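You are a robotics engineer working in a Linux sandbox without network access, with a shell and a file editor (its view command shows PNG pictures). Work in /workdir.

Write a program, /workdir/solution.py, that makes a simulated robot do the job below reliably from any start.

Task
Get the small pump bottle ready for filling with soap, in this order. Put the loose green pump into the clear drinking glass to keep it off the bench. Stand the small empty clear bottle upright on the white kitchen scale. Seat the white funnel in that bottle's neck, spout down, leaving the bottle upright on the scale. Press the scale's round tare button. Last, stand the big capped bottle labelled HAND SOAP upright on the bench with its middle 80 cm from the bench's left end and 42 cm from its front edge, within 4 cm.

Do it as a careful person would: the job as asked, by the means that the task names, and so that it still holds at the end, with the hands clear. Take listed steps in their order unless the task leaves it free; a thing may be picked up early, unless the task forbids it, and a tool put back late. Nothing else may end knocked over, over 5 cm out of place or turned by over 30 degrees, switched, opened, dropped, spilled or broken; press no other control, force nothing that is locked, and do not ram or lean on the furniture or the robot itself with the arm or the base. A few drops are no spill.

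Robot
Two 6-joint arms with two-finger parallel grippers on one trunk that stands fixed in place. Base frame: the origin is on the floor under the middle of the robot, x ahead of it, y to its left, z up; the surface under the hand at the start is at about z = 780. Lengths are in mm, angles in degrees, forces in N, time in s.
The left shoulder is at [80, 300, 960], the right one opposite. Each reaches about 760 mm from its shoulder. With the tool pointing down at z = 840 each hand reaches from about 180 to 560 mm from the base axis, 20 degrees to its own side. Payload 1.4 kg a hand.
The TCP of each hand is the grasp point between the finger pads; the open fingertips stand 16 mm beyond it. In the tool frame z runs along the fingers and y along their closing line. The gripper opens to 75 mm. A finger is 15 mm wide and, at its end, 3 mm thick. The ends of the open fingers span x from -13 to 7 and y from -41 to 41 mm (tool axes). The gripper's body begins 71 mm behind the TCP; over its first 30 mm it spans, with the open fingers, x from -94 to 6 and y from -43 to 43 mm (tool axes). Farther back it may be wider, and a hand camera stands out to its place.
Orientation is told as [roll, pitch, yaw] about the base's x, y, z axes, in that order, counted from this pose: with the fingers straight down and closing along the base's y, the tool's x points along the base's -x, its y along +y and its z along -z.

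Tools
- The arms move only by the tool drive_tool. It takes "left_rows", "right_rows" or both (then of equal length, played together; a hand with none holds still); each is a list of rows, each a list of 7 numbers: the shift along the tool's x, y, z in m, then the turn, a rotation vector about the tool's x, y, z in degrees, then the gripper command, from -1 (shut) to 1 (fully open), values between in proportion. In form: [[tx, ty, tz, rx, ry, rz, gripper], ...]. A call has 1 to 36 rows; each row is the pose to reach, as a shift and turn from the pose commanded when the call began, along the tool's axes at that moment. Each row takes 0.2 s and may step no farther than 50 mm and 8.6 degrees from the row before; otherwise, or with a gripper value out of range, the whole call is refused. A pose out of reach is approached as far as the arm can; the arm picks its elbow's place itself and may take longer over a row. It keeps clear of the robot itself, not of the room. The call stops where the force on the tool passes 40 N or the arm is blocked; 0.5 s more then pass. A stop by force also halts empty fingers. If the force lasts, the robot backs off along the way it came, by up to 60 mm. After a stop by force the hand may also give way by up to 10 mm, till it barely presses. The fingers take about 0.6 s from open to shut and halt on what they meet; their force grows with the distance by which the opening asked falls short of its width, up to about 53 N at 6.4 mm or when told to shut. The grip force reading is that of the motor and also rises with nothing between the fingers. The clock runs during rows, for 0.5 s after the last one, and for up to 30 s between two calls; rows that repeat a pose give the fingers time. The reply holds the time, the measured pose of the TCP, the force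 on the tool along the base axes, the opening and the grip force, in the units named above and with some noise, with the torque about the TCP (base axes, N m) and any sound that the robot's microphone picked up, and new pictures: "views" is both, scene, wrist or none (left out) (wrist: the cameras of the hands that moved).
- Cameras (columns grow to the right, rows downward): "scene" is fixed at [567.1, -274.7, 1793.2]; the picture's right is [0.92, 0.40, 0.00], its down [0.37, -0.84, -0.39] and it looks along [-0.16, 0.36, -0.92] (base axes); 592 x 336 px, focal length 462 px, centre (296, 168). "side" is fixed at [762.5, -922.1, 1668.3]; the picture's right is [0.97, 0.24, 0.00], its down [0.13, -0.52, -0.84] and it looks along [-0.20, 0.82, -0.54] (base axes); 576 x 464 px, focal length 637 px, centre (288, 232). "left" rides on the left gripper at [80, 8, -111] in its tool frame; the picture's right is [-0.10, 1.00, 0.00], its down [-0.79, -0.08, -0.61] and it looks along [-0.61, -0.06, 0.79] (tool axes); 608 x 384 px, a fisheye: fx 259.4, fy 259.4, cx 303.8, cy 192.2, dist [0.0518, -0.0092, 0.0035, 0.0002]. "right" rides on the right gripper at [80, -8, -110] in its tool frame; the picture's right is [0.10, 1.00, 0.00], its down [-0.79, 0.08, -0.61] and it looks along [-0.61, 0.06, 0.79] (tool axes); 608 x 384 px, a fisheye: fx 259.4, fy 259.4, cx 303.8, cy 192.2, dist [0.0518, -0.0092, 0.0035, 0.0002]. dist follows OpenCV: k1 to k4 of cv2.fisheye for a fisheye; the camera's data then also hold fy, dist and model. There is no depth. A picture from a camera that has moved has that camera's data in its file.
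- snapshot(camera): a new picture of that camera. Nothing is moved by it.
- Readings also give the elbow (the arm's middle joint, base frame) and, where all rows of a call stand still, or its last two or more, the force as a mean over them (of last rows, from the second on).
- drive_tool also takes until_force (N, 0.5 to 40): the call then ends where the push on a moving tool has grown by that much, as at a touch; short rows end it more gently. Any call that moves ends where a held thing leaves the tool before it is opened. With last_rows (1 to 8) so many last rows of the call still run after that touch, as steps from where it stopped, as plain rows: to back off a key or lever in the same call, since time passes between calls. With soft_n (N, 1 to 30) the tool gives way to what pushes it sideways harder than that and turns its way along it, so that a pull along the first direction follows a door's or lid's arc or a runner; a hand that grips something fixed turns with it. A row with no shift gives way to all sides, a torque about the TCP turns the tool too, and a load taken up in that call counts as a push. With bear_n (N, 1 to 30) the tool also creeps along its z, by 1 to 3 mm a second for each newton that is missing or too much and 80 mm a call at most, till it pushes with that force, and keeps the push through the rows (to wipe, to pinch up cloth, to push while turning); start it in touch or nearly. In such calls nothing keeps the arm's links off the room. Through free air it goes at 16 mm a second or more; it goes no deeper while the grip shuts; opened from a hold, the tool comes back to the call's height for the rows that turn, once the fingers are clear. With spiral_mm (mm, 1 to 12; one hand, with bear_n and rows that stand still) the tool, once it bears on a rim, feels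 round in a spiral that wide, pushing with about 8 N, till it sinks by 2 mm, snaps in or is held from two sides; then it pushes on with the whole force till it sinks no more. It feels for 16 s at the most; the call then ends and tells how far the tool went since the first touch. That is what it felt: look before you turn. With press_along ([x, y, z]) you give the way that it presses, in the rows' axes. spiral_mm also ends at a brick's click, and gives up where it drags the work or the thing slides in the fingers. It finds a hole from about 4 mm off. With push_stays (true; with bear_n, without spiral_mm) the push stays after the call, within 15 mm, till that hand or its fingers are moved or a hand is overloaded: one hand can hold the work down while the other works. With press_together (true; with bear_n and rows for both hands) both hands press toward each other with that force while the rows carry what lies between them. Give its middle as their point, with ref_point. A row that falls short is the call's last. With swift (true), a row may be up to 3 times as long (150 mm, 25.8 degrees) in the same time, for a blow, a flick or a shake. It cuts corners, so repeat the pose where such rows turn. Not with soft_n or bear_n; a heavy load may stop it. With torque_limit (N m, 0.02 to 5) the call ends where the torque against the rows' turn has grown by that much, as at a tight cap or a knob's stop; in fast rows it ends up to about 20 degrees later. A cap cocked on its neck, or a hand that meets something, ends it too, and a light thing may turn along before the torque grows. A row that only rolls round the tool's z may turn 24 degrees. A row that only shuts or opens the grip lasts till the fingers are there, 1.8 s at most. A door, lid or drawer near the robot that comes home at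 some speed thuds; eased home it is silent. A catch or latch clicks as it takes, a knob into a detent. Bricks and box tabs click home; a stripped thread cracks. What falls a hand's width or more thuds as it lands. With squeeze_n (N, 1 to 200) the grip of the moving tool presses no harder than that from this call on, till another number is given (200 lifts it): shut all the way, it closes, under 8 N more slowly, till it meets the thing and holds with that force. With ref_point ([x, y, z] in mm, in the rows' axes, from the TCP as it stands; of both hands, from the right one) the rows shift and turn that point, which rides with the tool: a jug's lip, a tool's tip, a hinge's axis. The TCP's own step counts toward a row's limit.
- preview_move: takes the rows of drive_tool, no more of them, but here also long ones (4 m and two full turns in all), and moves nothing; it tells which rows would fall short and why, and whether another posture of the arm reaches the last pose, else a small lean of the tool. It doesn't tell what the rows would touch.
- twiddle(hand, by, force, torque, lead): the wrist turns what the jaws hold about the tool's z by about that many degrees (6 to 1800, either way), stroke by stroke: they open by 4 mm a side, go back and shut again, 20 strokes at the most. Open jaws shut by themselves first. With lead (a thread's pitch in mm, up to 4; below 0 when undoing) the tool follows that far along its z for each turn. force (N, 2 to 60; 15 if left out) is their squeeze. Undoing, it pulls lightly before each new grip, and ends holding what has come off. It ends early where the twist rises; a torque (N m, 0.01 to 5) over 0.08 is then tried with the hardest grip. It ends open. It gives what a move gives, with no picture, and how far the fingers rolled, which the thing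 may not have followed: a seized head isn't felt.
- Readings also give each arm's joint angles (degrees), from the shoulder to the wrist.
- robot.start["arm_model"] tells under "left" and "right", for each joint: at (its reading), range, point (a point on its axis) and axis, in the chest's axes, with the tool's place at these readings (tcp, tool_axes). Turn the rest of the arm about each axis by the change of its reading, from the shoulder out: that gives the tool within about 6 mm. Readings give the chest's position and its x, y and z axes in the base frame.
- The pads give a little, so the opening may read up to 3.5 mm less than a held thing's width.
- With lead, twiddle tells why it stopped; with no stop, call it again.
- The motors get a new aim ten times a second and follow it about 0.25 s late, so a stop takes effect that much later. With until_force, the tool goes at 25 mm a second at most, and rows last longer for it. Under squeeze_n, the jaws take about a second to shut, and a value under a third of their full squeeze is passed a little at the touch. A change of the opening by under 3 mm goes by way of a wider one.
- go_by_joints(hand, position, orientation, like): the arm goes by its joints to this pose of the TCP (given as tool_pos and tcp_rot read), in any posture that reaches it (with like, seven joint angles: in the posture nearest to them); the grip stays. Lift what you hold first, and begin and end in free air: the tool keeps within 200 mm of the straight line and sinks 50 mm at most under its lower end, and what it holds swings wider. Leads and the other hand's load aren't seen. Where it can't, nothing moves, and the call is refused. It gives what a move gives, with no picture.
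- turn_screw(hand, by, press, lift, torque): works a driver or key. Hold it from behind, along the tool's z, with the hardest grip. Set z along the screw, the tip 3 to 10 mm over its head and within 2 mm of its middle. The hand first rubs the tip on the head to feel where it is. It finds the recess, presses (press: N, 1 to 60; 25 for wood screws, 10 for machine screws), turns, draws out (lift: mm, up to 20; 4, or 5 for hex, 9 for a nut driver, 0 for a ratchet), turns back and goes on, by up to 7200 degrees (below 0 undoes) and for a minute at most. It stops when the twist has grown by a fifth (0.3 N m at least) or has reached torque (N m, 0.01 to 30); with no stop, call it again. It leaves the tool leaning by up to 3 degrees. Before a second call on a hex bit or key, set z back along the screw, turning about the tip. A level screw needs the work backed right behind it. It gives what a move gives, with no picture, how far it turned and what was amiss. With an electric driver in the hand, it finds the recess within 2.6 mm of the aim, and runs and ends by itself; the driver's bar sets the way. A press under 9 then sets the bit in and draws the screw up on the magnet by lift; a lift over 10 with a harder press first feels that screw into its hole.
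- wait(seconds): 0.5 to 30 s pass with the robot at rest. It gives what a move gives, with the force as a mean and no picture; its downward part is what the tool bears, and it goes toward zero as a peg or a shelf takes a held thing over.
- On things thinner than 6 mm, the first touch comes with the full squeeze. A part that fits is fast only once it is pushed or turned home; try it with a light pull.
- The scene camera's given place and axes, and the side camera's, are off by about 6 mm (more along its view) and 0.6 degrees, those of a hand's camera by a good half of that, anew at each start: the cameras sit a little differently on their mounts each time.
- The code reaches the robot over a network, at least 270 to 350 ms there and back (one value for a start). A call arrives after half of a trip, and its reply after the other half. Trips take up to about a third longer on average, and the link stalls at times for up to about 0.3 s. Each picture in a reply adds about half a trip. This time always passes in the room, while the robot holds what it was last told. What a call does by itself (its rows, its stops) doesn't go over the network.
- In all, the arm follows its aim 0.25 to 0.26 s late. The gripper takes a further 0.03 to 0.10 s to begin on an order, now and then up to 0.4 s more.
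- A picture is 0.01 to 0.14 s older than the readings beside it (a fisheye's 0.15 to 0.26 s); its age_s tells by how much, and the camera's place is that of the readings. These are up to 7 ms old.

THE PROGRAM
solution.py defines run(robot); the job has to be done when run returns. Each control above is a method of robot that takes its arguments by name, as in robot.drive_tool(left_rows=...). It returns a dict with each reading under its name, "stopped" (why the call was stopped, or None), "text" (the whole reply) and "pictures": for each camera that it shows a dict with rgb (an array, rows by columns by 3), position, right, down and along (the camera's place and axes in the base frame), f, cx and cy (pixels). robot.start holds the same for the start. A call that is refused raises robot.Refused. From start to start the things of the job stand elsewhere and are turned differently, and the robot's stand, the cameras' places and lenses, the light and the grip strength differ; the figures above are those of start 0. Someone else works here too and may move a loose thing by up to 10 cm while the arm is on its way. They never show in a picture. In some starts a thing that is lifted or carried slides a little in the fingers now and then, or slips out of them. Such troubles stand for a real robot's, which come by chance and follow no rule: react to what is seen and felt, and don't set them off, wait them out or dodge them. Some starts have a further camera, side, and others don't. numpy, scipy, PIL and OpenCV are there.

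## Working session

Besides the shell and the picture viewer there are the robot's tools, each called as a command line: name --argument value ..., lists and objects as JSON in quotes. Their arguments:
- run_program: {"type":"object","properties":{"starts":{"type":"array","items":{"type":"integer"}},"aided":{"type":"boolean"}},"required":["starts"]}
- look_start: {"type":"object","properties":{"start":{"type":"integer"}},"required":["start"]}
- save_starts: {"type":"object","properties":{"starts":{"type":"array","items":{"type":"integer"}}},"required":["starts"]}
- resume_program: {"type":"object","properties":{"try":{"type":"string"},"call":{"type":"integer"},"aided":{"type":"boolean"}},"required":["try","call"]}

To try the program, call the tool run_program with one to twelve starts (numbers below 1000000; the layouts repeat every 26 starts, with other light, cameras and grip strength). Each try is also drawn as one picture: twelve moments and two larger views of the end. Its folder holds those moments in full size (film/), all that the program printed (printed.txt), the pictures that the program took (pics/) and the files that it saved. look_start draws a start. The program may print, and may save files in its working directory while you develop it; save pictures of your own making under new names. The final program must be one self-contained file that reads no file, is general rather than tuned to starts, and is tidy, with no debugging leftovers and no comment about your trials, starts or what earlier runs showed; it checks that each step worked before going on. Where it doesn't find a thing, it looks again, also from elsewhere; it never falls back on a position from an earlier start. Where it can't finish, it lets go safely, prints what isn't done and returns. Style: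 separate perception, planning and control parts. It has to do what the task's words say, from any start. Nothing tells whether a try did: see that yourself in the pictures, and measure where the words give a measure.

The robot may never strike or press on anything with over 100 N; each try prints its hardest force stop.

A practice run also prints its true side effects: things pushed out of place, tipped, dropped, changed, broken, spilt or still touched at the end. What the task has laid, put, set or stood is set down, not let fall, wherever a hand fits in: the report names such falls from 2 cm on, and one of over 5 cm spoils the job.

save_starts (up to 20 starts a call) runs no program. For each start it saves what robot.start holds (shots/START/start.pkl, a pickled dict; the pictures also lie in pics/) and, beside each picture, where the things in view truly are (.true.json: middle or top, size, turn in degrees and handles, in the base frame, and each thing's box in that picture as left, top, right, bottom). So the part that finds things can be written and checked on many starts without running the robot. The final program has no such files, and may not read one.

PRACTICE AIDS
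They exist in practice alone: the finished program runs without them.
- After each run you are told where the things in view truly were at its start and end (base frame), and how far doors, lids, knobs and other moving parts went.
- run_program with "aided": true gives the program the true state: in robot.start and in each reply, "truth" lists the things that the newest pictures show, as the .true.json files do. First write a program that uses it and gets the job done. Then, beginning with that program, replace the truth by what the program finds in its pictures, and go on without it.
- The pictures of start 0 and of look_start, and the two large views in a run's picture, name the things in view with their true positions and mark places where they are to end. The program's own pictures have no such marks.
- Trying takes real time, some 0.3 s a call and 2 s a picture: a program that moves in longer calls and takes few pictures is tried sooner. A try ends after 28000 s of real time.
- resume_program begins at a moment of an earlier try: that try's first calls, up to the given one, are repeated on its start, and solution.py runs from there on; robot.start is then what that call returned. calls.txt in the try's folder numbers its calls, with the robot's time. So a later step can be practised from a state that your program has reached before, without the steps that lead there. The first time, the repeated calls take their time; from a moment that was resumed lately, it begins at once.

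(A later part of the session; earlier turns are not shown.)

```bash
cd /workdir; cat src/d_perception.py; 
```

```text
# ======================================================================================
# Perception
# ======================================================================================


def soft(response, half=0.04):
    """A response squeezed into 0 to 1."""
    response = np.maximum(response, 0)
    return response / (response + half)


class Picture:
    """One picture with its lens, and how strongly it shows each kind of edge."""

    def __init__(self, camera, data):
        self.camera = camera
        self.rgb = np.asarray(data["rgb"], np.float32)
        self.stated = shift(data["position"])
        self.stated[:3, :3] = Rotation.from_matrix(np.c_[data["right"], data["down"], data["along"]]).as_matrix()
        self.focal, self.centre = data["f"], np.array([data["cx"], data["cy"]]) - 0.5
        self.bend = np.r_[data["dist"][::-1], 1] if data.get("model") == "fisheye" else None
        red, green, blue = cv2.split(self.rgb)
        self.grey = (red + green + blue) / 3
        self.warmth = (red - (green + blue) / 2) / (self.grey + 12)
        self.greenness = (green - np.maximum(red, blue)) / (self.grey + 25)
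        local = cv2.GaussianBlur(self.grey, (0, 0), 3)
        level = cv2.blur(cv2.dilate(local, np.ones((9, 9))), (5, 5))[..., None] * 0.9 + 12
        first, second = ((0, 1), (1, 0)), ((0, 2), (1, 1), (2, 0))
        self.grey_slope = self.derivatives(self.grey, 0.8, first) / level
        self.grey_curve = self.derivatives(self.grey - local, 1.0, second) / level
        self.warm_slope = self.derivatives(self.warmth, 1.1, first)
        self.green_slope = self.derivatives(self.greenness, 0.9, first)
        rows, columns = np.indices(self.grey.shape)
        self.open = np.zeros(self.grey.shape, np.uint8)
        self.open[3:-3, 3:-3] = 1
        if self.bend is not None:
            self.open[np.hypot(columns - self.centre[0], rows - self.centre[1]) > 0.485 * columns.shape[1]] = 0

    @staticmethod
    def derivatives(image, blur, orders):
        return np.dstack([ndimage.gaussian_filter(image, blur, order) for order in orders])

    def project(self, points):
        """The pixels of points given in the camera's frame."""
        if self.bend is None:
            return self.centre + self.focal * points[..., :2] / np.maximum(points[..., 2:], 1)
        across = length(points[..., :2]) + 1e-9
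        angle = np.minimum(np.arctan2(across, points[..., 2]), 1.8)
        return self.centre + points[..., :2] * (self.focal * angle * np.polyval(self.bend, angle**2) / across)[..., None]

    @staticmethod
    def sample(image, pixels, how=cv2.INTER_CUBIC):
        count = pixels.size // 2
        grid = np.zeros((count // 256 + 1, 256, 2), np.float32)
        grid.reshape(-1, 2)[:count] = pixels.reshape(-1, 2)
        values = cv2.remap(image, grid, None, how).reshape((-1,) + image.shape[2:])
        return values[:count].reshape(pixels.shape[:-1] + image.shape[2:])

    def shows(self, pixels):
        return self.sample(self.open, pixels, cv2.INTER_NEAREST) > 0

    def cover(self, points, margin):
        """Rules out what lies behind a convex piece, given in the camera's frame."""
        points = points[points[:, 2] > 0]
        if len(points) > 2:
            hull = cv2.convexHull(self.project(points).round().astype(np.int32))
            cv2.fillConvexPoly(self.open, hull, 0)
            if margin:
                cv2.polylines(self.open, [hull], True, 0, 2 * margin)

    def response(self, cue, pixels, normals):
        """How much the picture looks like that cue at the pixels, going out along the normals."""
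        def slope(image):
            return (self.sample(image, pixels) * normals).sum(axis=-1)

        if cue in (DARK_LINE, LIGHT_LINE):
            across, down = normals[..., 0], normals[..., 1]
            weights = np.stack([across**2, 2 * across * down, down**2], axis=-1)
            return (self.sample(self.grey_curve, pixels) * weights).sum(axis=-1) * (2 if cue == DARK_LINE else -2)
        if cue == RIM:
            return np.maximum(self.response(LIGHT_LINE, pixels, normals), 0) + 0.7 * self.response(ANY_EDGE, pixels, normals)
        if cue == GREEN_EDGE:
            return 0.35 * np.maximum(slope(self.grey_slope), 0) - slope(self.green_slope)
        if cue == ANY_EDGE:
            return np.hypot(slope(self.grey_slope), 1.5 * slope(self.warm_slope))
        if cue == GREY_EDGE:
            return 0.6 * np.minimum(abs(slope(self.grey_slope)), 0.5) + 2.5 * slope(self.warm_slope)
        return slope(self.grey_slope) * (1 if cue == LIGHTER else -1)

    def responses(self, cues, pixels, normals):
        """Like response, with one cue for each row of pixels."""
        result = np.zeros(pixels.shape[:-1], np.float32)
        for cue in np.unique(cues):
            result[cues == cue] = self.response(cue, pixels[cues == cue], normals[cues == cue])
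        return result

    def trace(self, outline, pose):
        """The pixels and outward normals of an outline at a pose in the camera's frame."""
        pixels, along, outward = (self.project(place(pose, outline.points + 0.3 * way))
                                  for way in (0, outline.along, outline.outward))
        normals = unit((along - pixels)[:, ::-1] * (1, -1))
        return pixels, normals * np.sign(((outward - pixels) * normals).sum(axis=1))[:, None]


class Belief:
    """A joint normal estimate of named groups of small corrections."""

    def __init__(self):
        self.mean, self.covariance, self.slots = np.zeros(0), np.zeros((0, 0)), {}

    def __getitem__(self, name):
        return self.mean[self.slots[name]]

    def fade(self, name, keep, added):
        """Keeps that share of a group and adds doubt: a covariance, or standard deviations."""
        added = np.diag(np.square(added)) if np.ndim(added) == 1 else added
        if name not in self.slots:
            self.slots[name] = slice(len(self.mean), len(self.mean) + len(added))
            self.mean, self.covariance = np.pad(self.mean, (0, len(added))), np.pad(self.covariance, (0, len(added)))
        slot = self.slots[name]
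        scale = np.ones(len(self.mean))
        scale[slot] = keep
        self.mean = self.mean * scale
        self.covariance = self.covariance * np.outer(scale, scale)
        self.covariance[slot, slot] += added

    def root(self):
        values, vectors = np.linalg.eigh(self.covariance)
        return vectors * np.sqrt(np.maximum(values, 0))

    def sensitivity(self, pose_of, names):
        """How a pose moves with each correction: one 3 x 4 matrix each, to apply to world points."""
        result = np.zeros((len(self.mean), 3, 4))
        back = inverse(pose_of())
        for name in names:
            for index in range(self.slots[name].start, self.slots[name].stop):
                self.mean[index] += 1e-3
                result[index] = (pose_of() @ back - np.eye(4))[:3] * 1e3
                self.mean[index] -= 1e-3
        return result


@dataclass
class Thing:
    """A thing with its first guessed pose, in the world or in the tool's frame of a hand."""
    shape: Shape
    anchor: np.ndarray
    hand: str = None


class Clutter:
    """How high unknown things on the bench may reach, on a grid."""

    STEP, CORNER, CELLS = 15.0, np.array([-300.0, -1050.0]), (100, 140)

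    def __init__(self):
        self.heights = np.zeros(self.CELLS)

    def spots(self):
        return lattice(*(self.CORNER[axis] + self.STEP * np.arange(self.CELLS[axis]) for axis in (0, 1)), [BENCH_HEIGHT])

    def mark(self, middle, radius, top):
        near = length(self.spots()[:, :2] - middle[:2]) < radius
        self.heights = np.maximum(self.heights, top * near.reshape(self.CELLS))

    def gap(self, points):
        cells = np.clip(np.rint((points[:, :2] - self.CORNER) / self.STEP).astype(int), 0, np.subtract(self.CELLS, 1))
        return (points[:, 2] - self.heights[tuple(cells.T)]).min()


class World:
    """Where the things, the hands and the cameras truly are.

    The arms' readings and the cameras' stated places are off by millimetres and degrees, so
    their errors are estimated along with the things' poses.
    """

    PLAY = np.array([0.17, 0.15, 0.15, 0.17, 0.17, 0.17])

    def __init__(self, start):
        self.chains = {hand: Chain(start, hand) for hand in HANDS}
        self.belief, self.things, self.angles, self.opening, self.force = Belief(), {}, {}, {}, {}
        self.clutter = Clutter()
        for camera in ("scene", "side"):
            self.belief.fade(camera, 0, [5, 5, 10, 0.5, 0.5, 0.5])
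        for hand in HANDS:
            self.belief.fade(hand, 0, [2, 2, 4.5, 0.35, 0.35, 0.35])
            self.belief.fade((hand, "base"), 0, [14, 6, 5, 0.5, 0.8, 0])
            self.belief.fade((hand, "tool"), 0, [2, 2, 2])
            self.belief.fade((hand, "zero"), 0, [1.5, 2, 2, 2.5, 2.5, 2.5])
            self.belief.fade((hand, "flex"), 0, [0, 0.3, 0.5, 0.5, 0, 0])
            self.belief.fade((hand, "play"), 0, self.PLAY)
        self.read(start)

    def read(self, reply):
        """Takes in the readings of a reply."""
        for hand in HANDS:
            pose = shift(reply[hand + "_tool_pos"])
            pose[:3, :3] = Rotation.from_euler("xyz", reply[hand + "_tcp_rot"], degrees=True).as_matrix()
            angles = self.chains[hand].solve(pose @ pointing(0, 0))
            moved = abs(angles - self.angles.get(hand, angles))
            keep = np.exp(-length(moved) / 80 - 0.3 * np.clip(moved - 0.15, 0, 1))
            self.belief.fade((hand, "play"), keep, self.PLAY * np.sqrt(1 - keep**2))
            self.angles[hand], self.opening[hand] = angles, reply[hand + "_width"]
            self.force[hand] = np.array(reply[hand + "_wrist_force"])

    def joint_errors(self, hand, angles):
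        return self.belief[hand, "zero"] + self.belief[hand, "play"] + self.belief[hand, "flex"] * Chain.burdens(angles)

    def base_error(self, hand):
        base = self.chains[hand].base
        return shift(base) @ nudge(self.belief[hand, "base"]) @ shift(-base)

    def links(self, hand, angles=None):
        """The true poses of an arm's links when its joints read so, or as they read now."""
        angles = self.angles[hand] if angles is None else angles
        links = self.base_error(hand) @ np.array(self.chains[hand].links(angles + self.joint_errors(hand, angles)))
        links[TOOL_LINK] = links[TOOL_LINK] @ shift(self.belief[hand, "tool"])
        return links

    def tool(self, hand, angles=None):
        return self.links(hand, angles)[TOOL_LINK]

    def angles_for(self, hand, pose):
        """What the joints read when the tool truly has that pose."""
        angles = self.chains[hand].solve(inverse(self.base_error(hand)) @ pose @ shift(-self.belief[hand, "tool"]))
        return angles - self.joint_errors(hand, angles - self.joint_errors(hand, angles))

    def camera(self, picture):
        pose = picture.stated @ nudge(self.belief[picture.camera])
        if picture.camera in HANDS:
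            hand = picture.camera
            return self.tool(hand) @ inverse(self.chains[hand].tool(self.angles[hand])) @ pose
        return pose

    def pose(self, name):
        thing = self.things[name]
        pose = thing.anchor @ nudge(self.belief[name])
        return self.tool(thing.hand) @ pose if thing.hand else pose

    def position(self, name, point=(0, 0, 0)):
        return place(self.pose(name), point)

    def grip(self, name):
        """A held thing's pose in the tool's frame."""
        return self.things[name].anchor @ nudge(self.belief[name])

    def held(self, hand):
        return next((name for name, thing in self.things.items() if thing.hand == hand), None)

    def put(self, name, pose, doubt, hand=None, shape=None):
        """Starts a thing afresh at a pose, free or in a hand."""
        self.things[name] = Thing(shape or SHAPES[name], inverse(self.tool(hand)) @ pose if hand else pose, hand)
        self.doubt(name, doubt, keep=0)

    def doubt(self, name, deviations, keep=1):
        """Adds doubt about a thing's shift and turn in the world's axes, or about the grasp point in the tool's."""
        thing = self.things[name]
        effect = np.kron(np.eye(2), thing.anchor[:3, :3].T)
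        if thing.hand:
            effect[:3, 3:] = thing.anchor[:3, :3].T @ np.radians(np.cross(np.eye(3), thing.anchor[:3, 3])).T
        self.belief.fade(name, keep, effect @ np.diag(np.square(deviations)) @ effect.T)

    def rest(self, name, pose, spread):
        """Starts a thing afresh where it stands or lies, its place known to about that spread."""
        if name == "pump" or lean(pose) > 20:
            self.put(name, pose, [spread, spread, 2, 4, 4, 8])
            self.belief.fade(name, 1, [0, 0, 0, 0, 0, 15])
        elif pose[2, 3] > BENCH_HEIGHT + 50:
            self.put(name, pose, [spread, spread, 2, 3, 3, 1])
        else:
            upright = shift(pose[:3, 3]) @ turn(bearing(pose[:3, 0]) * Z)
            self.put(name, upright, [spread, spread, 0.3, 0.1, 0.1, 30 if name == "bottle" else 2])

    def middle(self, name):
        return self.position(name, SHAPES[name].middle())

    def grounded(self, points):
        """The points of the bench, or of the scale, that lie under the given ones."""
        points = np.array(points, float)
        points[..., 2] = BENCH_HEIGHT
        if "scale" in self.things:
            points[..., 2] += SCALE_TOP * (SHAPES["scale"].distance(place(inverse(self.pose("scale")), points)) < 3)
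        return points

    def depth(self, points):
        """How far points lie behind the bench's front edge."""
        return place(inverse(self.pose("front")), points)[..., 0]

    @contextlib.contextmanager
    def trial(self):
        """Takes back, afterwards, all that was learnt within."""
        saved = copy.deepcopy(self.belief), dict(self.things)
        try:
            yield
        finally:
            self.belief, self.things = saved

    @staticmethod
    def arm_groups(hand):
        return [(hand, part) for part in ("base", "zero", "flex", "play", "tool")] if hand in HANDS else []

    def pieces(self, hand, angles=None, opening=None):
        """The convex pieces of an arm with its hand and camera, as point sets in the world."""
        links = self.links(hand, angles)
        fingers = hand_pieces(hand, self.opening[hand] if opening is None else opening)
        return [place(links[link], points)
                for link, points in CAMERA_PIECES + LINK_PIECES + [(TOOL_LINK, piece) for piece in fingers]]

    def mask_robot(self, picture):
        back = inverse(self.camera(picture))
        for hand in HANDS:
            own = hand == picture.camera
            for piece in self.pieces(hand)[len(CAMERA_PIECES) if own else 0:]:
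                picture.cover(place(back, piece), 3)


class Sighting:
    """One thing's outline as it should show in a picture, and the edges found across it."""

    STEP = 0.5

    def __init__(self, pixels, normals, cues, gains, noise, picture, now):
        self.pixels, self.normals, self.gains, self.noise, self.now = pixels, normals, gains, noise, now.copy()
        self.reach = float(np.clip(np.ceil(3.5 * length(gains).max()), 6, 50))
        self.offsets = np.arange(-self.reach, self.reach + 0.1, self.STEP)
        across = pixels[:, None] + normals[:, None] * self.offsets[:, None]
        self.profiles = picture.responses(cues, across, normals[:, None]) * picture.shows(across)
        self.rows = np.arange(len(pixels))
        self.share = min(1.0, 16 / len(pixels))
        self.match(now)

    def columns(self, offsets):
        return np.clip(np.rint((offsets + self.reach) / self.STEP).astype(int), 1, len(self.offsets) - 2)

    def expected(self, state):
        return self.gains @ (state - self.now)

    def match(self, state):
        """Finds, for each point, the edge next to where the state puts it."""
        near = np.exp(-(self.offsets - self.expected(state)[:, None]) ** 2 / 8)
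        column = self.columns(self.offsets[np.argmax(soft(self.profiles, 0.1) * near, axis=1)])
        for _ in range(3):
            before, peak, after = (self.profiles[self.rows, column + step] for step in (-1, 0, 1))
            top = np.clip((after - before) / np.maximum(4 * peak - 2 * before - 2 * after, 1e-6), -1, 1)
            self.found = self.offsets[column] + self.STEP * top
            column = self.columns(self.found)
        self.strength = soft(np.maximum(peak, 0) ** 2, 0.03**2)

    def agreement(self, state):
        """For each point, from 0 to 1, how well a clear edge lies where the state puts it."""
        return self.strength / (1 + ((self.found - self.expected(state)) / (2.5 * self.noise)) ** 2) ** 2

    def merit(self, blur):
        """The profiles' worth for a search that is still that many pixels coarse."""
        wide = ndimage.maximum_filter1d(soft(self.profiles, 0.06), 2 * int(blur / self.STEP / 2) + 1, axis=1)
        return ndimage.gaussian_filter1d(wide, blur / self.STEP / 2, axis=1)


class Tracker:
    """Corrects the world so that the things' outlines fall on the edges in a picture.

    A state is a correction of the belief, in units of the belief's own doubt.
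    """

    SEEN = 0.4

    def __init__(self, world):
        self.world = world
        self.random = np.random.default_rng(0)
        self.mounted, self.shown = set(), {}

    def prepare(self, camera, data):
        """A picture with the robot masked; a hand's camera is first aligned on its own fingers."""
        world, picture = self.world, Picture(camera, data)
        if camera in HANDS and camera not in self.mounted and world.opening[camera] > FULL_OPENING - 0.5:
            world.put("fingers", world.tool(camera), [0.2] * 6, camera, gripper_shape(camera))
            if self.observe(picture, ["fingers"]).get("fingers", 0) > 0.7:
                self.mounted.add(camera)
            del world.things["fingers"]
        world.mask_robot(picture)
        return picture

    def observe(self, picture, names=None, near=False):
        """Takes a picture in; tells, from 0 to 1, how well each thing in view was seen."""
        belief = self.world.belief
        mean, root = belief.mean.copy(), belief.root()
        state, spread = np.zeros(len(mean)), np.eye(len(mean))
        support = {}
        for stage in ("fine", "fine") if near else ("all", "all", "each", "fine"):
            belief.mean = mean + root @ state
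            sightings = self.sightings(picture, names or list(self.world.things), root, state)
            if not sightings:
                belief.mean = mean
                return {}
            if stage == "all":
                state = self.search(list(sightings.values()), state, spread)
                spread = 0.3 * spread
                continue
            if stage == "each":
                support = self.search_each(sightings, state)
            seen = [sighting for name, sighting in sightings.items() if near or support.get(name, 0) > self.SEEN]
            state, spread = self.fit(seen, state)
        belief.mean, belief.covariance = mean + root @ state, root @ spread @ root.T
        return {name: float(sighting.agreement(state).mean()) for name, sighting in sightings.items()}

    def on_edges(self, pictures, name):
        """The share, and the number, of the points of a thing's outline that lie on edges in the pictures."""
        root = 0 * self.world.belief.covariance
        state = np.zeros(len(root))
        agreements = [sighting.agreement(state) for picture in pictures
                      for sighting in self.sightings(picture, [name], root, state).values()]
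        return sum(map(np.mean, agreements)) / len(pictures), sum(map(np.sum, agreements))

    def unexplained(self, picture, name):
        """A copy of a picture without the edges that belong to known things other than this one."""
        picture = copy.copy(picture)
        back, edges = inverse(self.world.camera(picture)), np.zeros_like(picture.open)
        for other, thing in self.world.things.items():
            if other != name:
                pose = back @ self.world.pose(other)
                outline = thing.shape.outline(inverse(pose)[:3, 3])
                strokes = outline.points[:, None] + outline.along[:, None] * np.array([[-1], [1]]) * (3 if thing.shape.solids else 8)
                cv2.polylines(edges, picture.project(place(pose, strokes)).round().astype(np.int32), False, 1, 5)
        picture.open = picture.open * (1 - edges)
        return picture

    def try_out(self, picture, name, pose, spread):
        """How well a picture bears out that a thing rests near a pose, and the pose that fits best."""
        with self.world.trial():
            self.world.rest(name, pose, spread)
            support = self.observe(picture, [name]).get(name, 0)
            return support * min(1, self.shown[name] / 0.4), self.world.pose(name)

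    def sightings(self, picture, names, root, state):
        world = self.world
        camera = world.camera(picture)
        back, eye = inverse(camera), camera[:3, 3]
        camera_motion = world.belief.sensitivity(lambda: world.camera(picture),
                                                 [picture.camera] + world.arm_groups(picture.camera))
        poses = {name: world.pose(name) for name in world.things}
        result = {}
        for name in names:
            thing, pose = world.things[name], poses[name]
            outline = thing.shape.outline(place(inverse(pose), eye))
            pixels, normals = picture.trace(outline, back @ pose)
            keep = np.unique(np.c_[pixels // 3, outline.cues], axis=0, return_index=True)[1]
            whole, keep = len(keep), keep[picture.shows(pixels[keep])]
            for other, other_pose in poses.items():
                into = inverse(other_pose)
                keep = keep[~world.things[other].shape.hides(place(into @ pose, outline.points[keep]), place(into, eye))]
            self.shown[name] = len(keep) / max(whole, 1)
            if len(keep) < 10:
                continue
            points, pixels, normals = place(pose, outline.points[keep]), pixels[keep], normals[keep]
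            slopes = np.stack([((picture.project(place(back, points + 0.1 * axis)) - pixels) * normals).sum(axis=1) * 10
                               for axis in (X, Y, Z)], axis=1)
            motion = world.belief.sensitivity(lambda: world.pose(name), [name] + world.arm_groups(thing.hand))
            levers = slopes[:, :, None] * np.c_[points, np.ones(len(points))][:, None]
            gains = levers.reshape(-1, 12) @ (motion - camera_motion).reshape(-1, 12).T @ root
            noise = np.hypot(0.45, 0.45 * length(slopes))
            result[name] = Sighting(pixels, normals, outline.cues[keep], gains, noise, picture, state)
        return result

    def search(self, sightings, centre, spread):
        """The state near centre that lays most of the outlines on edges, by narrowing random trials."""
        root = np.linalg.cholesky(spread + 1e-9 * np.eye(len(spread)))
        gains = np.vstack([sighting.gains for sighting in sightings]) @ root
        _, sizes, ways = np.linalg.svd(gains, full_matrices=False)
        ways = ways[:8] @ root.T
        extent = length(sizes) / np.sqrt(len(gains))
        middle, scatter = np.zeros(len(ways)), 2 * np.eye(len(ways))
        for blur in np.geomspace(np.clip(extent, 1.5, 12), 1.2, 8 if extent > 3 else 3):
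            trials = self.random.multivariate_normal(middle, scatter, 1500 if extent > 3 else 300)
            scores = -0.3 * (trials**2).sum(axis=1)
            for sighting in sightings:
                offsets = sighting.expected(centre) + trials @ (sighting.gains @ ways.T).T
                scores += sighting.merit(blur)[sighting.rows, sighting.columns(offsets)].sum(axis=1)
            best = trials[np.argsort(-scores)[:len(trials) // 15]]
            middle, scatter = best.mean(axis=0), 1.4 * np.cov(best.T)
        return centre + middle @ ways

    def search_each(self, sightings, state):
        """Seeks each thing within the doubt that the others leave; tells how well it is seen."""
        support = {name: sighting.agreement(state).mean() for name, sighting in sightings.items()}
        for name in sorted(sightings, key=support.get, reverse=True):
            sighting = sightings[name]
            others = [sightings[other] for other in sightings if other != name and support[other] > self.SEEN]
            fits = []
            for guess in (state, self.search([sighting], *self.fit(others, state))):
                sighting.match(guess)
                fitted = self.fit(others + [sighting], guess)[0]
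                sighting.match(fitted)
                fits.append((sighting.agreement(fitted).mean(), fitted))
            support[name], fitted = max(fits, key=lambda fit: fit[0])
            sighting.match(fitted)
            if support[name] > self.SEEN:
                state[:] = fitted
        return support

    @staticmethod
    def fit(sightings, state):
        """The robust least-squares state for the matched edges, and its covariance."""
        for _ in range(6):
            normal, pull = np.eye(len(state)), np.zeros(len(state))
            for sighting in sightings:
                weighted = sighting.gains.T * (sighting.share * sighting.agreement(state) / sighting.noise**2)
                normal += weighted @ sighting.gains
                pull += weighted @ (sighting.found + sighting.gains @ sighting.now)
            state = np.linalg.solve(normal, pull)
        return state, np.linalg.inv(normal)
```

```bash
cd /workdir; cat src/e_finder.py; 
```

```text
def ramp(values, low, high):
    return np.clip((values - low) / (high - low), 0, 1).astype(np.float32)


class Finder:
    """Searches one picture for things whose place is not known."""

    FARTHEST = 950.0

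    def __init__(self, world, picture, earlier=None):
        self.world, self.picture = world, copy.copy(picture)
        self.picture.open = picture.open.copy()
        camera = world.camera(picture)
        self.eye, self.back = camera[:3, 3], inverse(camera)
        busy = cv2.GaussianBlur(length(picture.grey_curve), (0, 0), 1.2)
        light, warmth, green = (cv2.GaussianBlur(image, (0, 0), 1.0)
                                for image in (np.log(picture.grey + 12), picture.warmth, picture.greenness))
        bench = self.pixels(lattice(spaced(350, 750, 12), spaced(-350, 350, 12), [BENCH_HEIGHT]))
        bench = bench[picture.shows(bench)]
        usual = [np.median(picture.sample(image, bench) if len(bench) > 50 else image)
                 for image in (light, warmth, green, busy)]
        light, warmth, green, busy = light - usual[0], warmth - usual[1], green - usual[2], busy - usual[3]
        grey = ramp(-warmth, 0.01, 0.045) * ramp(-green, -0.15, -0.1) * ramp(light, -1.3, -0.9)
        self.tints = {"grey": grey, "white": grey * ramp(light, -0.1, 0.3), "greenish": ramp(green, 0.08, 0.18),
                      "green": ramp(green, 0.25, 0.55), "busy": ramp(busy, 0.004, 0.03),
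                      "wood": ramp(warmth, -0.075, -0.04) * ramp(-warmth, -0.3, -0.2) * ramp(light, -1.3, -0.9)}
        self.tints["changed"] = np.ones_like(grey)
        if earlier:
            ratio = cv2.GaussianBlur(np.log((picture.rgb + 12) / (earlier.rgb + 12)), (0, 0), 0.8)
            change = cv2.GaussianBlur(length(ratio - np.median(ratio, axis=(0, 1))), (0, 0), 1.5)
            self.tints["changed"] = ramp(change - 1.5 * np.median(change), 0.01, 0.07)
        self.tints.update({"not " + name: 1 - tint for name, tint in self.tints.items()})

    def pixels(self, points):
        return self.picture.project(place(self.back, points))

    def rate(self, name, look, rest, spots):
        """How much the picture looks like the thing resting so at each of the spots."""
        picture, scores = self.picture, np.ones(len(spots))
        for patch in look.patches:
            alive = scores > 0
            pixels = self.pixels(spots[alive, None] + place(rest, patch.points))
            values = picture.sample(self.tints[patch.tint], pixels, cv2.INTER_LINEAR)
            scores[alive] *= 1 - patch.weight * (1 - np.where(picture.shows(pixels), values, 0.4).mean(axis=1))
            scores[scores < 0.17] = 0
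        alive = np.flatnonzero(scores)
        tiles = (spots[alive] // (0.15 * (self.eye[2] - BENCH_HEIGHT))) @ (1000, 1, 0)
        for tile in np.unique(tiles):
            group = alive[tiles == tile]
            pose = shift(spots[group].mean(axis=0)) @ rest
            eye = place(inverse(pose), self.eye)
            outline = SHAPES[name].outline(eye)
            pixels, normals = picture.trace(outline, self.back @ pose)
            keep = np.unique(pixels // max(2, np.ptp(pixels, axis=0).max() / 25), axis=0, return_index=True)[1]
            keep = keep[~SHAPES[name].hides(outline.points[keep], eye)]
            pixels = self.pixels(place(rest, outline.points[keep])[:, None] + spots[group])
            edges = soft(picture.responses(outline.cues[keep], pixels, normals[keep, None]), 0.05)
            edges = np.where(picture.shows(pixels), edges, 0.25)
            scores[group] = np.sqrt(scores[group]) * edges.sum(axis=0) / max(len(edges), 1)
        return scores

    def spots(self, look, near, within):
        """A grid over the bench around a place, as far as the look's first tint shows close by."""
        steps = spaced(-1.5 * within, 1.5 * within, look.grid)
        spots = self.world.grounded(near + lattice(steps, steps, [0]))
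        spots = spots[(self.world.depth(spots) > 20) & (length(spots[:, :2]) < self.FARTHEST)]
        patch, shown = look.patches[0], np.zeros(len(spots), bool)
        for angle in look.turns[::1 + len(look.turns) * len(patch.points) // 100]:
            pixels = self.pixels(spots[:, None] + place(turn(angle * Z) @ look.rest, patch.points))
            values = self.picture.sample(self.tints[patch.tint], pixels, cv2.INTER_LINEAR)
            shown |= (values * self.picture.shows(pixels)).mean(axis=1) > 0.25
        return spots[shown]

    def find(self, name, looks, near, within):
        """The likeliest poses of a thing with their scores, best first; a score halves at that distance."""
        found = [(score / (1 + (length(pose[:2, 3] - near[:2]) / within) ** 2), pose)
                 for look in looks for score, pose in self.best(name, look, self.spots(look, near, within), look.turns)]
        return sorted(found, key=lambda result: -result[0])

    def find_front(self):
        return self.best("front", FRONT_LOOK, spaced(0, 450, 4)[:, None] * X + BENCH_HEIGHT * Z, FRONT_LOOK.turns)

    def find_end(self):
        """Where the front edge meets the bench's left end."""
        front = self.world.pose("front")
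        return self.best("end", END_LOOK, place(front, spaced(200, 1400, 2)[:, None] * Y), [bearing(front[:3, 0])])

    def best(self, name, look, spots, turns):
        scores = np.array([self.rate(name, look, turn(angle * Z) @ look.rest, spots) for angle in turns])
        found = []
        while len(found) < 6 and scores.any():
            which, spot = np.unravel_index(scores.argmax(), scores.shape)
            found.append(self.refine(name, look, turns[which], spots[spot]))
            scores[:, length(spots - spots[spot]) < 25] = 0
        return sorted(found, key=lambda result: -result[0])

    def refine(self, name, look, angle, spot):
        steps = np.linspace(-look.grid, look.grid, 7)
        spots = spot + lattice(steps, steps, [0])
        results = []
        for extra in np.linspace(-0.5, 0.5, 5) * (look.turns[1] - look.turns[0]) if len(look.turns) > 1 else [0]:
            rest = turn((angle + extra) * Z) @ look.rest
            scores = self.rate(name, look, rest, spots)
            results.append((scores.max(), shift(spots[scores.argmax()]) @ rest))
        return max(results, key=lambda result: result[0])

    def map_clutter(self):
        """Marks the columns on the bench that show no wood from their foot up, and nothing ruled out."""
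        clutter = self.world.clutter
        spots, heights = clutter.spots(), np.arange(0, 200, 20)
        pixels = self.pixels(spots[:, None] + heights[:, None] * Z)
        filled = self.picture.shows(pixels) & (self.picture.sample(self.tints["wood"], pixels, cv2.INTER_LINEAR) < 0.5)
        filled[self.world.depth(spots) < 20] = False
        tops = ndimage.grey_opening(20.0 * filled.cumprod(axis=1).sum(axis=1).reshape(clutter.CELLS), 3)
        clutter.heights = ndimage.grey_dilation(np.where(tops > 0, BENCH_HEIGHT + tops, 0), 5)

    def rule_out(self, names):
        """Keeps known things from being taken for others."""
        for name in names:
            for solid in SHAPES[name].solids:
                self.picture.cover(place(self.back @ self.world.pose(name), solid.surface), 1)
```

```bash
cd /workdir; cat src/f_planning.py; 
```

```text
# ======================================================================================
# Planning
# ======================================================================================

STAND = Shape([Block((-100, -448, 800), (158, 448, 852)), Block((-70, -45, 852), (30, 45, 1600)),
               Block((15, 255, 852), (105, 345, 960)), Block((15, -345, 852), (105, -255, 960))])
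UPPER_ARM = Block((-42, -45, -45), (42, 45, 299))
HOVER = 75.0
SAFE_HEIGHT = BENCH_HEIGHT + SOAP_TOP + 15
OPENINGS = {"pump": 50.0, "bottle": FULL_OPENING, "funnel": FULL_OPENING, "soap": FULL_OPENING}
BASES = {"pump": "glass", "bottle": "scale", "funnel": "bottle"}
SOAP_FROM_LEFT, SOAP_FROM_FRONT = 800.0, 420.0
FUNNEL_DEPTH = 35.0
TOW_OPENING, TOW_STROKE = 40.0, 120.0
FINGER_CORNER = np.array([6.0, 0.0, FINGER_TIP])


@dataclass(frozen=True)
class Stage:
    """A height over its rest at which a thing is halted and looked at, and the sideways miss allowed there."""
    height: float
    allowed: float
    in_neck: bool = False


DESCENTS = {
    "pump": [Stage(GLASS_TOP - GLASS_FLOOR + 20, 8), Stage(45, 14), Stage(1, 16)],
    "bottle": [Stage(22, 10), Stage(-3, 14)],
    "funnel": [Stage(FUNNEL_DEPTH + 20, 6), Stage(FUNNEL_DEPTH + 8, 1.2), Stage(FUNNEL_DEPTH - 10, 6, in_neck=True),
               Stage(1, 7)],
    "soap": [Stage(25, 14), Stage(-4, 18)],
    "aside": [Stage(20, 16), Stage(-3, 20)],
}


@dataclass(frozen=True)
class Hold:
    """Where along its axis a thing is gripped, how far beyond the grasp point, and the opening that it leaves."""
    height: float
    depth: float
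    widths: tuple
    cost: float = 0.0


STANDING_HOLDS = {
    "bottle": [Hold(72, 0, (33, 52)), Hold(86, 6, (33, 52), 2.5)],
    "funnel": [Hold(70, 2, (58, 67)), Hold(70, 10, (58, 67), 4)],
    "soap": [Hold(169, 5, (27, 35)), Hold(169, 10, (27, 35), 4)],
}
LYING_HOLDS = {
    "pump": [Hold(0, 0, (23, 32))],
    "bottle": [Hold(72, 0, (33, 52)), Hold(25, 6, (33, 52), 3), Hold(120, 6, (19, 29), 3)],
    "funnel": [Hold(69, 2, (58, 67)), Hold(65, 9, (58, 67), 3), Hold(24, 6, (7, 16), 4)],
    "soap": [Hold(105, 0, (61, 69)), Hold(65, 6, (61, 69), 3)],
}


@dataclass
class Option:
    """A tool pose for one hand, with the pose of the thing that it holds, and how it holds it."""
    cost: float
    hand: str
    tool: np.ndarray
    thing: np.ndarray = None
    hold: Hold = None


def cheapest(options, extra_cost, leeway=0.0):
    """The option that costs least, to within the leeway, once its dearly reckoned extra cost is added."""
    best = Option(np.inf, None, None)
    for option in sorted(options, key=lambda option: option.cost):
        if option.cost + leeway >= best.cost:
            break
        option.cost += extra_cost(option)
        best = min(best, option, key=lambda option: option.cost)
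    return best if best.hand else None


def holding(rest, grip):
    """The tool pose that has a held thing at a rest, spun about its axis to have the fingers close along y."""
    return rest @ turn((90 - bearing(grip[1, :3])) * Z) @ inverse(grip)


class Planner:
    """Chooses hands, poses and routes that are within reach and clear of everything."""

    JOINT_MARGIN = 3.0

    def __init__(self, world):
        self.world = world

    # ---- reach and room

    def straight_on(self, hand, point):
        return bearing(point - self.world.chains[hand].base)

    def posture(self, hand, tool):
        """The joint angles for a tool pose. Where a joint would end, the turn gives way, and the place
        of the grasp point, or of a held thing's foot, is kept."""
        world, chain, held = self.world, self.world.chains[hand], self.world.held(hand)
        wanted = world.angles_for(hand, tool)
        point = place(world.grip(held), SHAPES[held].foot()) if held else 0 * Z
        low, high = Chain.LOW + self.JOINT_MARGIN, Chain.HIGH - self.JOINT_MARGIN
        angles = np.clip(wanted, low, high)
        for _ in range(4 * (angles != wanted).any()):
            levers = chain.levers(angles, point) * ((low < angles) & (angles < high))
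            miss = place(tool - world.tool(hand, angles), point)
            angles = np.clip(angles + levers.T @ np.linalg.solve(levers @ levers.T + 2 * np.eye(3), miss), low, high)
        return angles

    def line(self, hand, last, first=None):
        first = self.world.tool(hand) if first is None else first
        return [self.posture(hand, pose) for pose in straight(first, last)]

    def dipped(self, hand, depth):
        """The joint angles that lower a held thing's foot a little with the least turning of the joints."""
        world, held = self.world, self.world.held(hand)
        angles, foot = world.angles[hand], place(world.grip(held), SHAPES[held].foot())
        levers = world.chains[hand].levers(angles + world.joint_errors(hand, angles), foot)
        return angles - depth * np.linalg.pinv(levers) @ Z

    def gaps(self, hand, angles, opening=None, ignore=()):
        """The gaps from the arm, and from what it holds, to each obstacle."""
        world, held = self.world, self.world.held(hand)
        bodies = {"arm": np.vstack(world.pieces(hand, angles, opening))}
        if held:
            bodies["load"] = place(world.tool(hand, angles) @ world.grip(held), SHAPES[held].surface())
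        other_arm = None if self.is_parked(OTHER[hand]) else cKDTree(np.vstack(world.pieces(OTHER[hand])))
        links = world.links(hand, angles)
        camera = place(links[TOOL_LINK], CAMERA_BODY)
        gaps = {("camera", "robot"): np.minimum(STAND.distance(camera),
                                                UPPER_ARM.distance(place(inverse(links[1]), camera))).min()}
        for body, points in bodies.items():
            points = points[length(points - world.chains[hand].base) > 170]
            gaps[body, "stand"] = STAND.distance(points).min()
            gaps[body, "bench"] = points[:, 2].min() - BENCH_HEIGHT
            gaps[body, "clutter"] = world.clutter.gap(points)
            if other_arm is not None:
                gaps[body, "other arm"] = other_arm.query(points)[0].min() - 50
            for name, thing in world.things.items():
                if thing.shape.solids and name != held and name not in ignore:
                    local = place(inverse(world.pose(name)), points)
                    distances = length(local)
                    gaps[body, name] = thing.shape.distance(local[distances < distances.min() + 160]).min()
        return gaps

    def strain(self, hand, tools, opening=None, target=None, ignore=()):
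        """The cost of taking tool poses: grows near joint ends and obstacles, infinite if impossible."""
        postures, slack = [], np.inf
        for tool in tools:
            postures.append(self.world.angles_for(hand, tool))
            slack = min(slack, self.world.chains[hand].slack(postures[-1]))
            if slack < self.JOINT_MARGIN:
                return np.inf
        costs = {}
        for angles in postures:
            for (body, obstacle), gap in self.gaps(hand, angles, opening, ignore).items():
                if body == "load":
                    continue
                if obstacle == "clutter":
                    cost = 8.0 * (gap < 0)
                elif obstacle in (target, "bench"):
                    cost = np.inf if gap < 0 else 0
                else:
                    cost = np.inf if gap < 2 else 8 * max(0, 1 - gap / 35) ** 2
                costs[obstacle] = max(cost, costs.get(obstacle, 0))
        return sum(costs.values()) + 4 * max(0, 1 - slack / 20) ** 2

    def route(self, hand, start, goal):
        """Joint angles that lead from start to goal, as low as is clear; a held thing goes in straight lines."""
        world = self.world
        first, last = world.tool(hand, start), world.tool(hand, goal)
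        ends = [(pose[:3, 3], self.gaps(hand, angles)) for pose, angles in ((first, start), (last, goal))]
        low, high = sorted((first[2, 3], last[2, 3]))
        routes = []
        for level in [low] + [high + extra for extra in (0, 30, 60, 100, 150, 200, 260)]:
            up, over = (raised(pose, max(0, level - pose[2, 3])) for pose in (first, last))
            path = self.line(hand, up, first)
            if world.held(hand):
                path += self.line(hand, over, up)
            else:
                path += list(spaced(path[-1], self.posture(hand, over), 4))
            path += self.line(hand, last, over)
            lack = 0.0
            for angles in path:
                position = world.tool(hand, angles)[:3, 3]
                for key, gap in self.gaps(hand, angles).items():
                    wanted = 18 if key in (("load", "bench"), ("load", "scale")) else 30
                    wanted = min([wanted] + [gaps[key] - 2 + 0.2 * length(position - end) for end, gaps in ends])
                    lack = max(lack, min(wanted - gap, 5) if key[1] == "clutter" else wanted - gap)
            routes.append((lack, level, path))
            if lack == 0:
                break
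        return min(routes, key=lambda route: route[:2])[2]

    @staticmethod
    def parked(hand):
        return np.array([85.0 if hand == "left" else -85.0, -35.0, 105.0, 70.0, 0.0, 0.0])

    def is_parked(self, hand):
        return abs(self.world.angles[hand] - self.parked(hand)).max() < 5

    # ---- looking

    def view(self, point, distance, swing=0.0, hands=HANDS, best_tilt=20):
        """A pose from which a hand's camera sees a point past the fingers, swung round it if it can be."""
        options = []
        for hand, extra, tilt, scale in itertools.product(hands, range(-90, 91, 15), range(0, 71, 10),
                                                          (0.8, 1, 1.25, 1.6, 2)):
            sight = CAMERA_PLACE + scale * distance * unit(np.array([-0.27, 0, 1]))
            tool = shift(point) @ pointing(self.straight_on(hand, point) + swing + extra, tilt) @ shift(-sight)
            low = max(0, SAFE_HEIGHT - tool[2, 3])
            options.append(Option((abs(extra) + abs(tilt - best_tilt) + low) / 25 + 3 * abs(np.log(scale)), hand, tool))
        return cheapest(options, lambda option: self.strain(option.hand, [option.tool, raised(option.tool, -25)]))

    # ---- grasping

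    def grasps(self, name, pose):
        """The tool poses that would hold a thing across its axis and keep the fingers off the ground."""
        standing = name in STANDING_HOLDS and lean(pose) < 20
        fingers = np.vstack(hand_pieces("right", OPENINGS[name])[:2])
        if standing:
            ways = list(itertools.product(range(10, 106, 5), range(-90, 91, 15), [1]))
        else:
            ways = [(tilt, extra, side) for tilt in (0, 10, 20, 30, 40, 45, 50, 55, 60, 65) for side in (1, -1)
                    for extra in range(-180, 180, 15 if tilt > 25 else 30 if tilt else 360) if tilt < 45 or abs(extra) < 80]
        options = []
        for hold, hand in itertools.product((STANDING_HOLDS if standing else LYING_HOLDS)[name], HANDS):
            point = place(pose, hold.height * Z)
            ground = self.world.grounded(point)[2]
            for tilt, extra, side in ways:
                ahead = pointing(self.straight_on(hand, point) + extra, tilt)[:3, 2]
                tool = aimed(point, ahead, side * np.cross(pose[:3, 2], ahead)) @ shift(3 * X)
                back = max(hold.depth, (ground + 4 - place(tool, fingers)[:, 2].min()) / max(-ahead[2], 0.1))
                cost = abs(extra) / 60 + abs(tilt - 35) / 20 if standing else tilt / 40 + 6 * abs(tool[2, 1])
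                if back < 11:
                    options.append(Option(cost + hold.cost, hand, backed(tool, back), pose, hold))
        return options

    def best_grasp(self, name, pose, onward, known, leeway=0.0):
        """The best grasp of a thing at a pose for which onward finds a way to set it down."""
        def cost(option):
            grip = inverse(option.tool) @ pose
            key = (option.hand, option.hold, round(np.degrees(np.arctan2(-grip[0, 2], -grip[2, 2])) / 5))
            if not known.get(key, True):
                return np.inf
            strain = self.strain(option.hand, [option.tool, backed(option.tool, HOVER), raised(option.tool, 20)],
                                 OPENINGS[name], name)
            if strain < np.inf and key not in known:
                known[key] = onward(name, option.hand, grip)
            return strain + known[key].cost if known.get(key) else np.inf

        with self.world.trial():
            self.world.put(name, pose, [0] * 6)
            return cheapest(self.grasps(name, pose), cost, leeway)

    def grasp(self, name):
        """The best grasp from which the thing can be set down where it belongs."""
        return self.best_grasp(name, self.world.pose(name), self.release, {})

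    def relay(self, name):
        """A grasp, and a place to lay the thing down from which it can be taken to where it belongs."""
        releases, second_grasps = {}, {}

        def then(rest):
            if rest.tobytes() not in second_grasps and len(second_grasps) < 60:
                second_grasps[rest.tobytes()] = self.best_grasp(name, rest, self.release, releases, 1.5)
            return second_grasps[rest.tobytes()].cost if second_grasps.get(rest.tobytes()) else np.inf

        def lay_down(name, hand, grip):
            return self.aside(name, hand, grip, then, 4.0)

        grasp = self.best_grasp(name, self.world.pose(name), lay_down, {}, 6.0)
        return grasp and (grasp, lay_down(name, grasp.hand, inverse(grasp.tool) @ grasp.thing))

    def adjusted(self, name, grasp):
        """A grasp's tool pose, shifted and turned along with the thing as it is now known."""
        pose = self.world.pose(name)
        point = place(inverse(grasp.thing), grasp.tool[:3, 3]) * Z
        twist = np.degrees(np.cross(grasp.thing[:3, 2], pose[:3, 2])) * Z
        return shift(place(pose, point)) @ turn(twist) @ shift(-place(grasp.thing, point)) @ grasp.tool

    def pinch(self, name):
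        """The best pose to pinch the top of a lying funnel's rim, which a hand can do from farther off."""
        pose, options = self.world.pose(name), []
        if name != "funnel" or not 20 < lean(pose) < 110:
            return None
        up = unit(Z - pose[2, 2] * pose[:3, 2])
        point = place(pose, FUNNEL_TOP * Z) + FUNNEL_RIM * up
        fingers = np.vstack(hand_pieces("right", TOW_OPENING)[:2])
        for hand, tilt, extra, side in itertools.product(HANDS, range(40, 86, 5), range(-90, 91, 10), (1, -1)):
            ahead = pointing(self.straight_on(hand, point) + extra, tilt)[:3, 2]
            tool = aimed(point, ahead, side * up) @ shift((6, 0, -3))
            head_on = -ahead @ pose[:3, 2]
            if head_on > 0.5 and SHAPES[name].solids[0].wall_distance(place(inverse(pose) @ tool, fingers)).min() > 5:
                options.append(Option(10 * (1 - head_on) + abs(extra) / 60, hand, tool, pose))

        def extra_cost(option):
            end = self.towed(option.hand, option.tool)
            tools = [option.tool, backed(option.tool, HOVER), end, backed(end, HOVER / 2)]
            return self.strain(option.hand, tools, TOW_OPENING, None, [name])

        return cheapest(options, extra_cost)

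    def towed(self, hand, tool):
        """Where a stroke from a pose toward the hand's shoulder ends."""
        return shift(place(turn(self.straight_on(hand, tool[:3, 3]) * Z), -TOW_STROKE * X)) @ tool

    # ---- setting down

    def goal(self, name):
        """The place where a thing's foot belongs."""
        world = self.world
        if name == "soap":
            front = world.pose("front")
            left_end = place(inverse(front), world.position("end"))[1]
            return place(front, (SOAP_FROM_FRONT, left_end - SOAP_FROM_LEFT, 0))
        return world.position(BASES[name], {"pump": GLASS_FLOOR * Z, "bottle": PAN,
                                            "funnel": (BOTTLE_TOP - FUNNEL_DEPTH) * Z}[name])

    def in_glass(self, heading, slant):
        """The pose of the pump with its tube's tip in the glass and its head leaning toward a heading."""
        return (shift(self.goal("pump")) @ turn(heading * Z) @ shift(-0.87 * slant * X) @ turn(slant * Y)
                @ shift(-PUMP_TIP * Z))

    def seats(self, name):
        """The poses that a thing may have when it rests in the thing that it belongs in."""
        if name == "pump" and "glass" in self.world.things:
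            return [self.in_glass(heading, 37) @ turn(spin * Z) for heading in range(0, 360, 20) for spin in range(0, 360, 60)]
        return [shift(self.goal(name))] if name == "funnel" and "bottle" in self.world.things else []

    def release(self, name, hand, grip):
        """The best tool pose that has a thing, held so, where it belongs."""
        goal, button = self.goal(name), self.world.position("scale", BUTTON)
        straight_on = self.straight_on(hand, goal)
        options = []
        for extra in range(-135, 136, 15):
            if name == "pump":
                rests = [(3 - abs(slant) / 10, self.in_glass(straight_on + extra, slant)) for slant in range(-30, 31, 10)]
                rests = [(cost + max(0, 2 - length(rest[:2, 3] - button[:2]) / 70), rest) for cost, rest in rests]
            else:
                rests = [(way / 8, shift(goal) @ turn(straight_on * Z) @ shift(-way * X) @ turn(extra * Z))
                         for way in {"bottle": (0, 15, 30), "funnel": (0,), "soap": (0, 8, 16)}[name]]
            options += [Option(cost + abs(extra) / 60, hand, holding(rest, grip), rest) for cost, rest in rests]
        return cheapest(options, lambda option: self.strain(
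            hand, [option.tool, raised(option.tool, DESCENTS[name][0].height), backed(option.tool, HOVER)],
            OPENINGS[name], "glass" if name == "pump" else None, [name]))

    def aside(self, name, hand, grip, then=lambda rest: 0, leeway=0.5):
        """The best tool pose that has a thing, held so, resting on a free part of the bench."""
        world, shape = self.world, SHAPES[name]
        spots = lattice(spaced(200, 700, 50), spaced(-500, 500, 50), [BENCH_HEIGHT])
        tilts = {"pump": {87: 0}, "funnel": {67: 0}}.get(name, {0: 0, 90: 2}) | {45: 15, 20: 20}
        attitudes = [(abs(tilt), shape.resting(turn(tilt * Y))) for tilt in {*tilts, *np.negative(list(tilts))}]
        here, options = world.middle(name), []
        for spot in spots[world.depth(spots) > 90]:
            room = min(thing.shape.distance(place(inverse(world.pose(other)), spot + 15 * Z))
                       for other, thing in world.things.items() if thing.shape.solids and other != name)
            if room < 85 or world.clutter.gap(spot + disc(60, 5)) < 0:
                continue
            cost = length(spot - here) / 300 + abs(length(spot - world.chains[hand].base) - 430) / 60
            for extra, (tilt, attitude) in itertools.product(range(-120, 121, 30), attitudes):
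                rest = shift(spot) @ turn((self.straight_on(hand, spot) + extra) * Z) @ attitude
                options.append(Option(cost + tilts[tilt], hand, holding(rest, grip), rest))

        def extra_cost(option):
            strain = self.strain(hand, [option.tool, raised(option.tool, 25), backed(option.tool, HOVER)],
                                 OPENINGS[name], None, [name])
            return strain + then(option.thing) if strain < 3 else np.inf

        return cheapest(options, extra_cost, leeway)

    def room_below(self, hand):
        """How far a hand can sink before it, or what it holds, meets something."""
        tool = self.world.tool(hand)
        return next((depth for depth in range(0, 400, 4)
                     if min(self.gaps(hand, self.posture(hand, raised(tool, -depth))).values()) < 0), 0)

    # ---- pressing

    def press(self):
        """The best pose that has the corner of the shut fingers on the tare button."""
        button = self.world.position("scale", BUTTON)
        options = [Option(abs(extra) / 60 + abs(tilt - 30) / 20, hand,
                          shift(button) @ pointing(self.straight_on(hand, button) + extra, tilt) @ shift(-FINGER_CORNER))
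                   for hand in HANDS for extra in range(-135, 136, 15) for tilt in range(15, 51, 5)]
        return cheapest(options, lambda option: self.strain(
            option.hand, [option.tool, raised(option.tool, 50)], 0.0, "scale"))


class Descent:
    """The way of a held thing down to a rest; a rest that is for good moves along with the goal."""

    def __init__(self, planner, name, rest, for_good):
        self.planner, self.world, self.name = planner, planner.world, name
        self.first_rest, self.first_goal = rest, planner.goal(name) if for_good else None
        self.bases = [BASES[name]] if for_good and name in BASES else []
        self.stages = DESCENTS[name if for_good else "aside"]
        self.top = self.stages[0].height

    def rest(self):
        return shift(0 if self.first_goal is None else self.planner.goal(self.name) - self.first_goal) @ self.first_rest

    def tool(self, height):
        return raised(holding(self.rest(), self.world.grip(self.name)), height)

    def miss(self):
        """Where the thing's foot is, counted from where it is to rest."""
        return place(self.world.pose(self.name) - self.rest(), SHAPES[self.name].foot())

    def slant(self):
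        return lean(inverse(self.rest()) @ self.world.pose(self.name))
```

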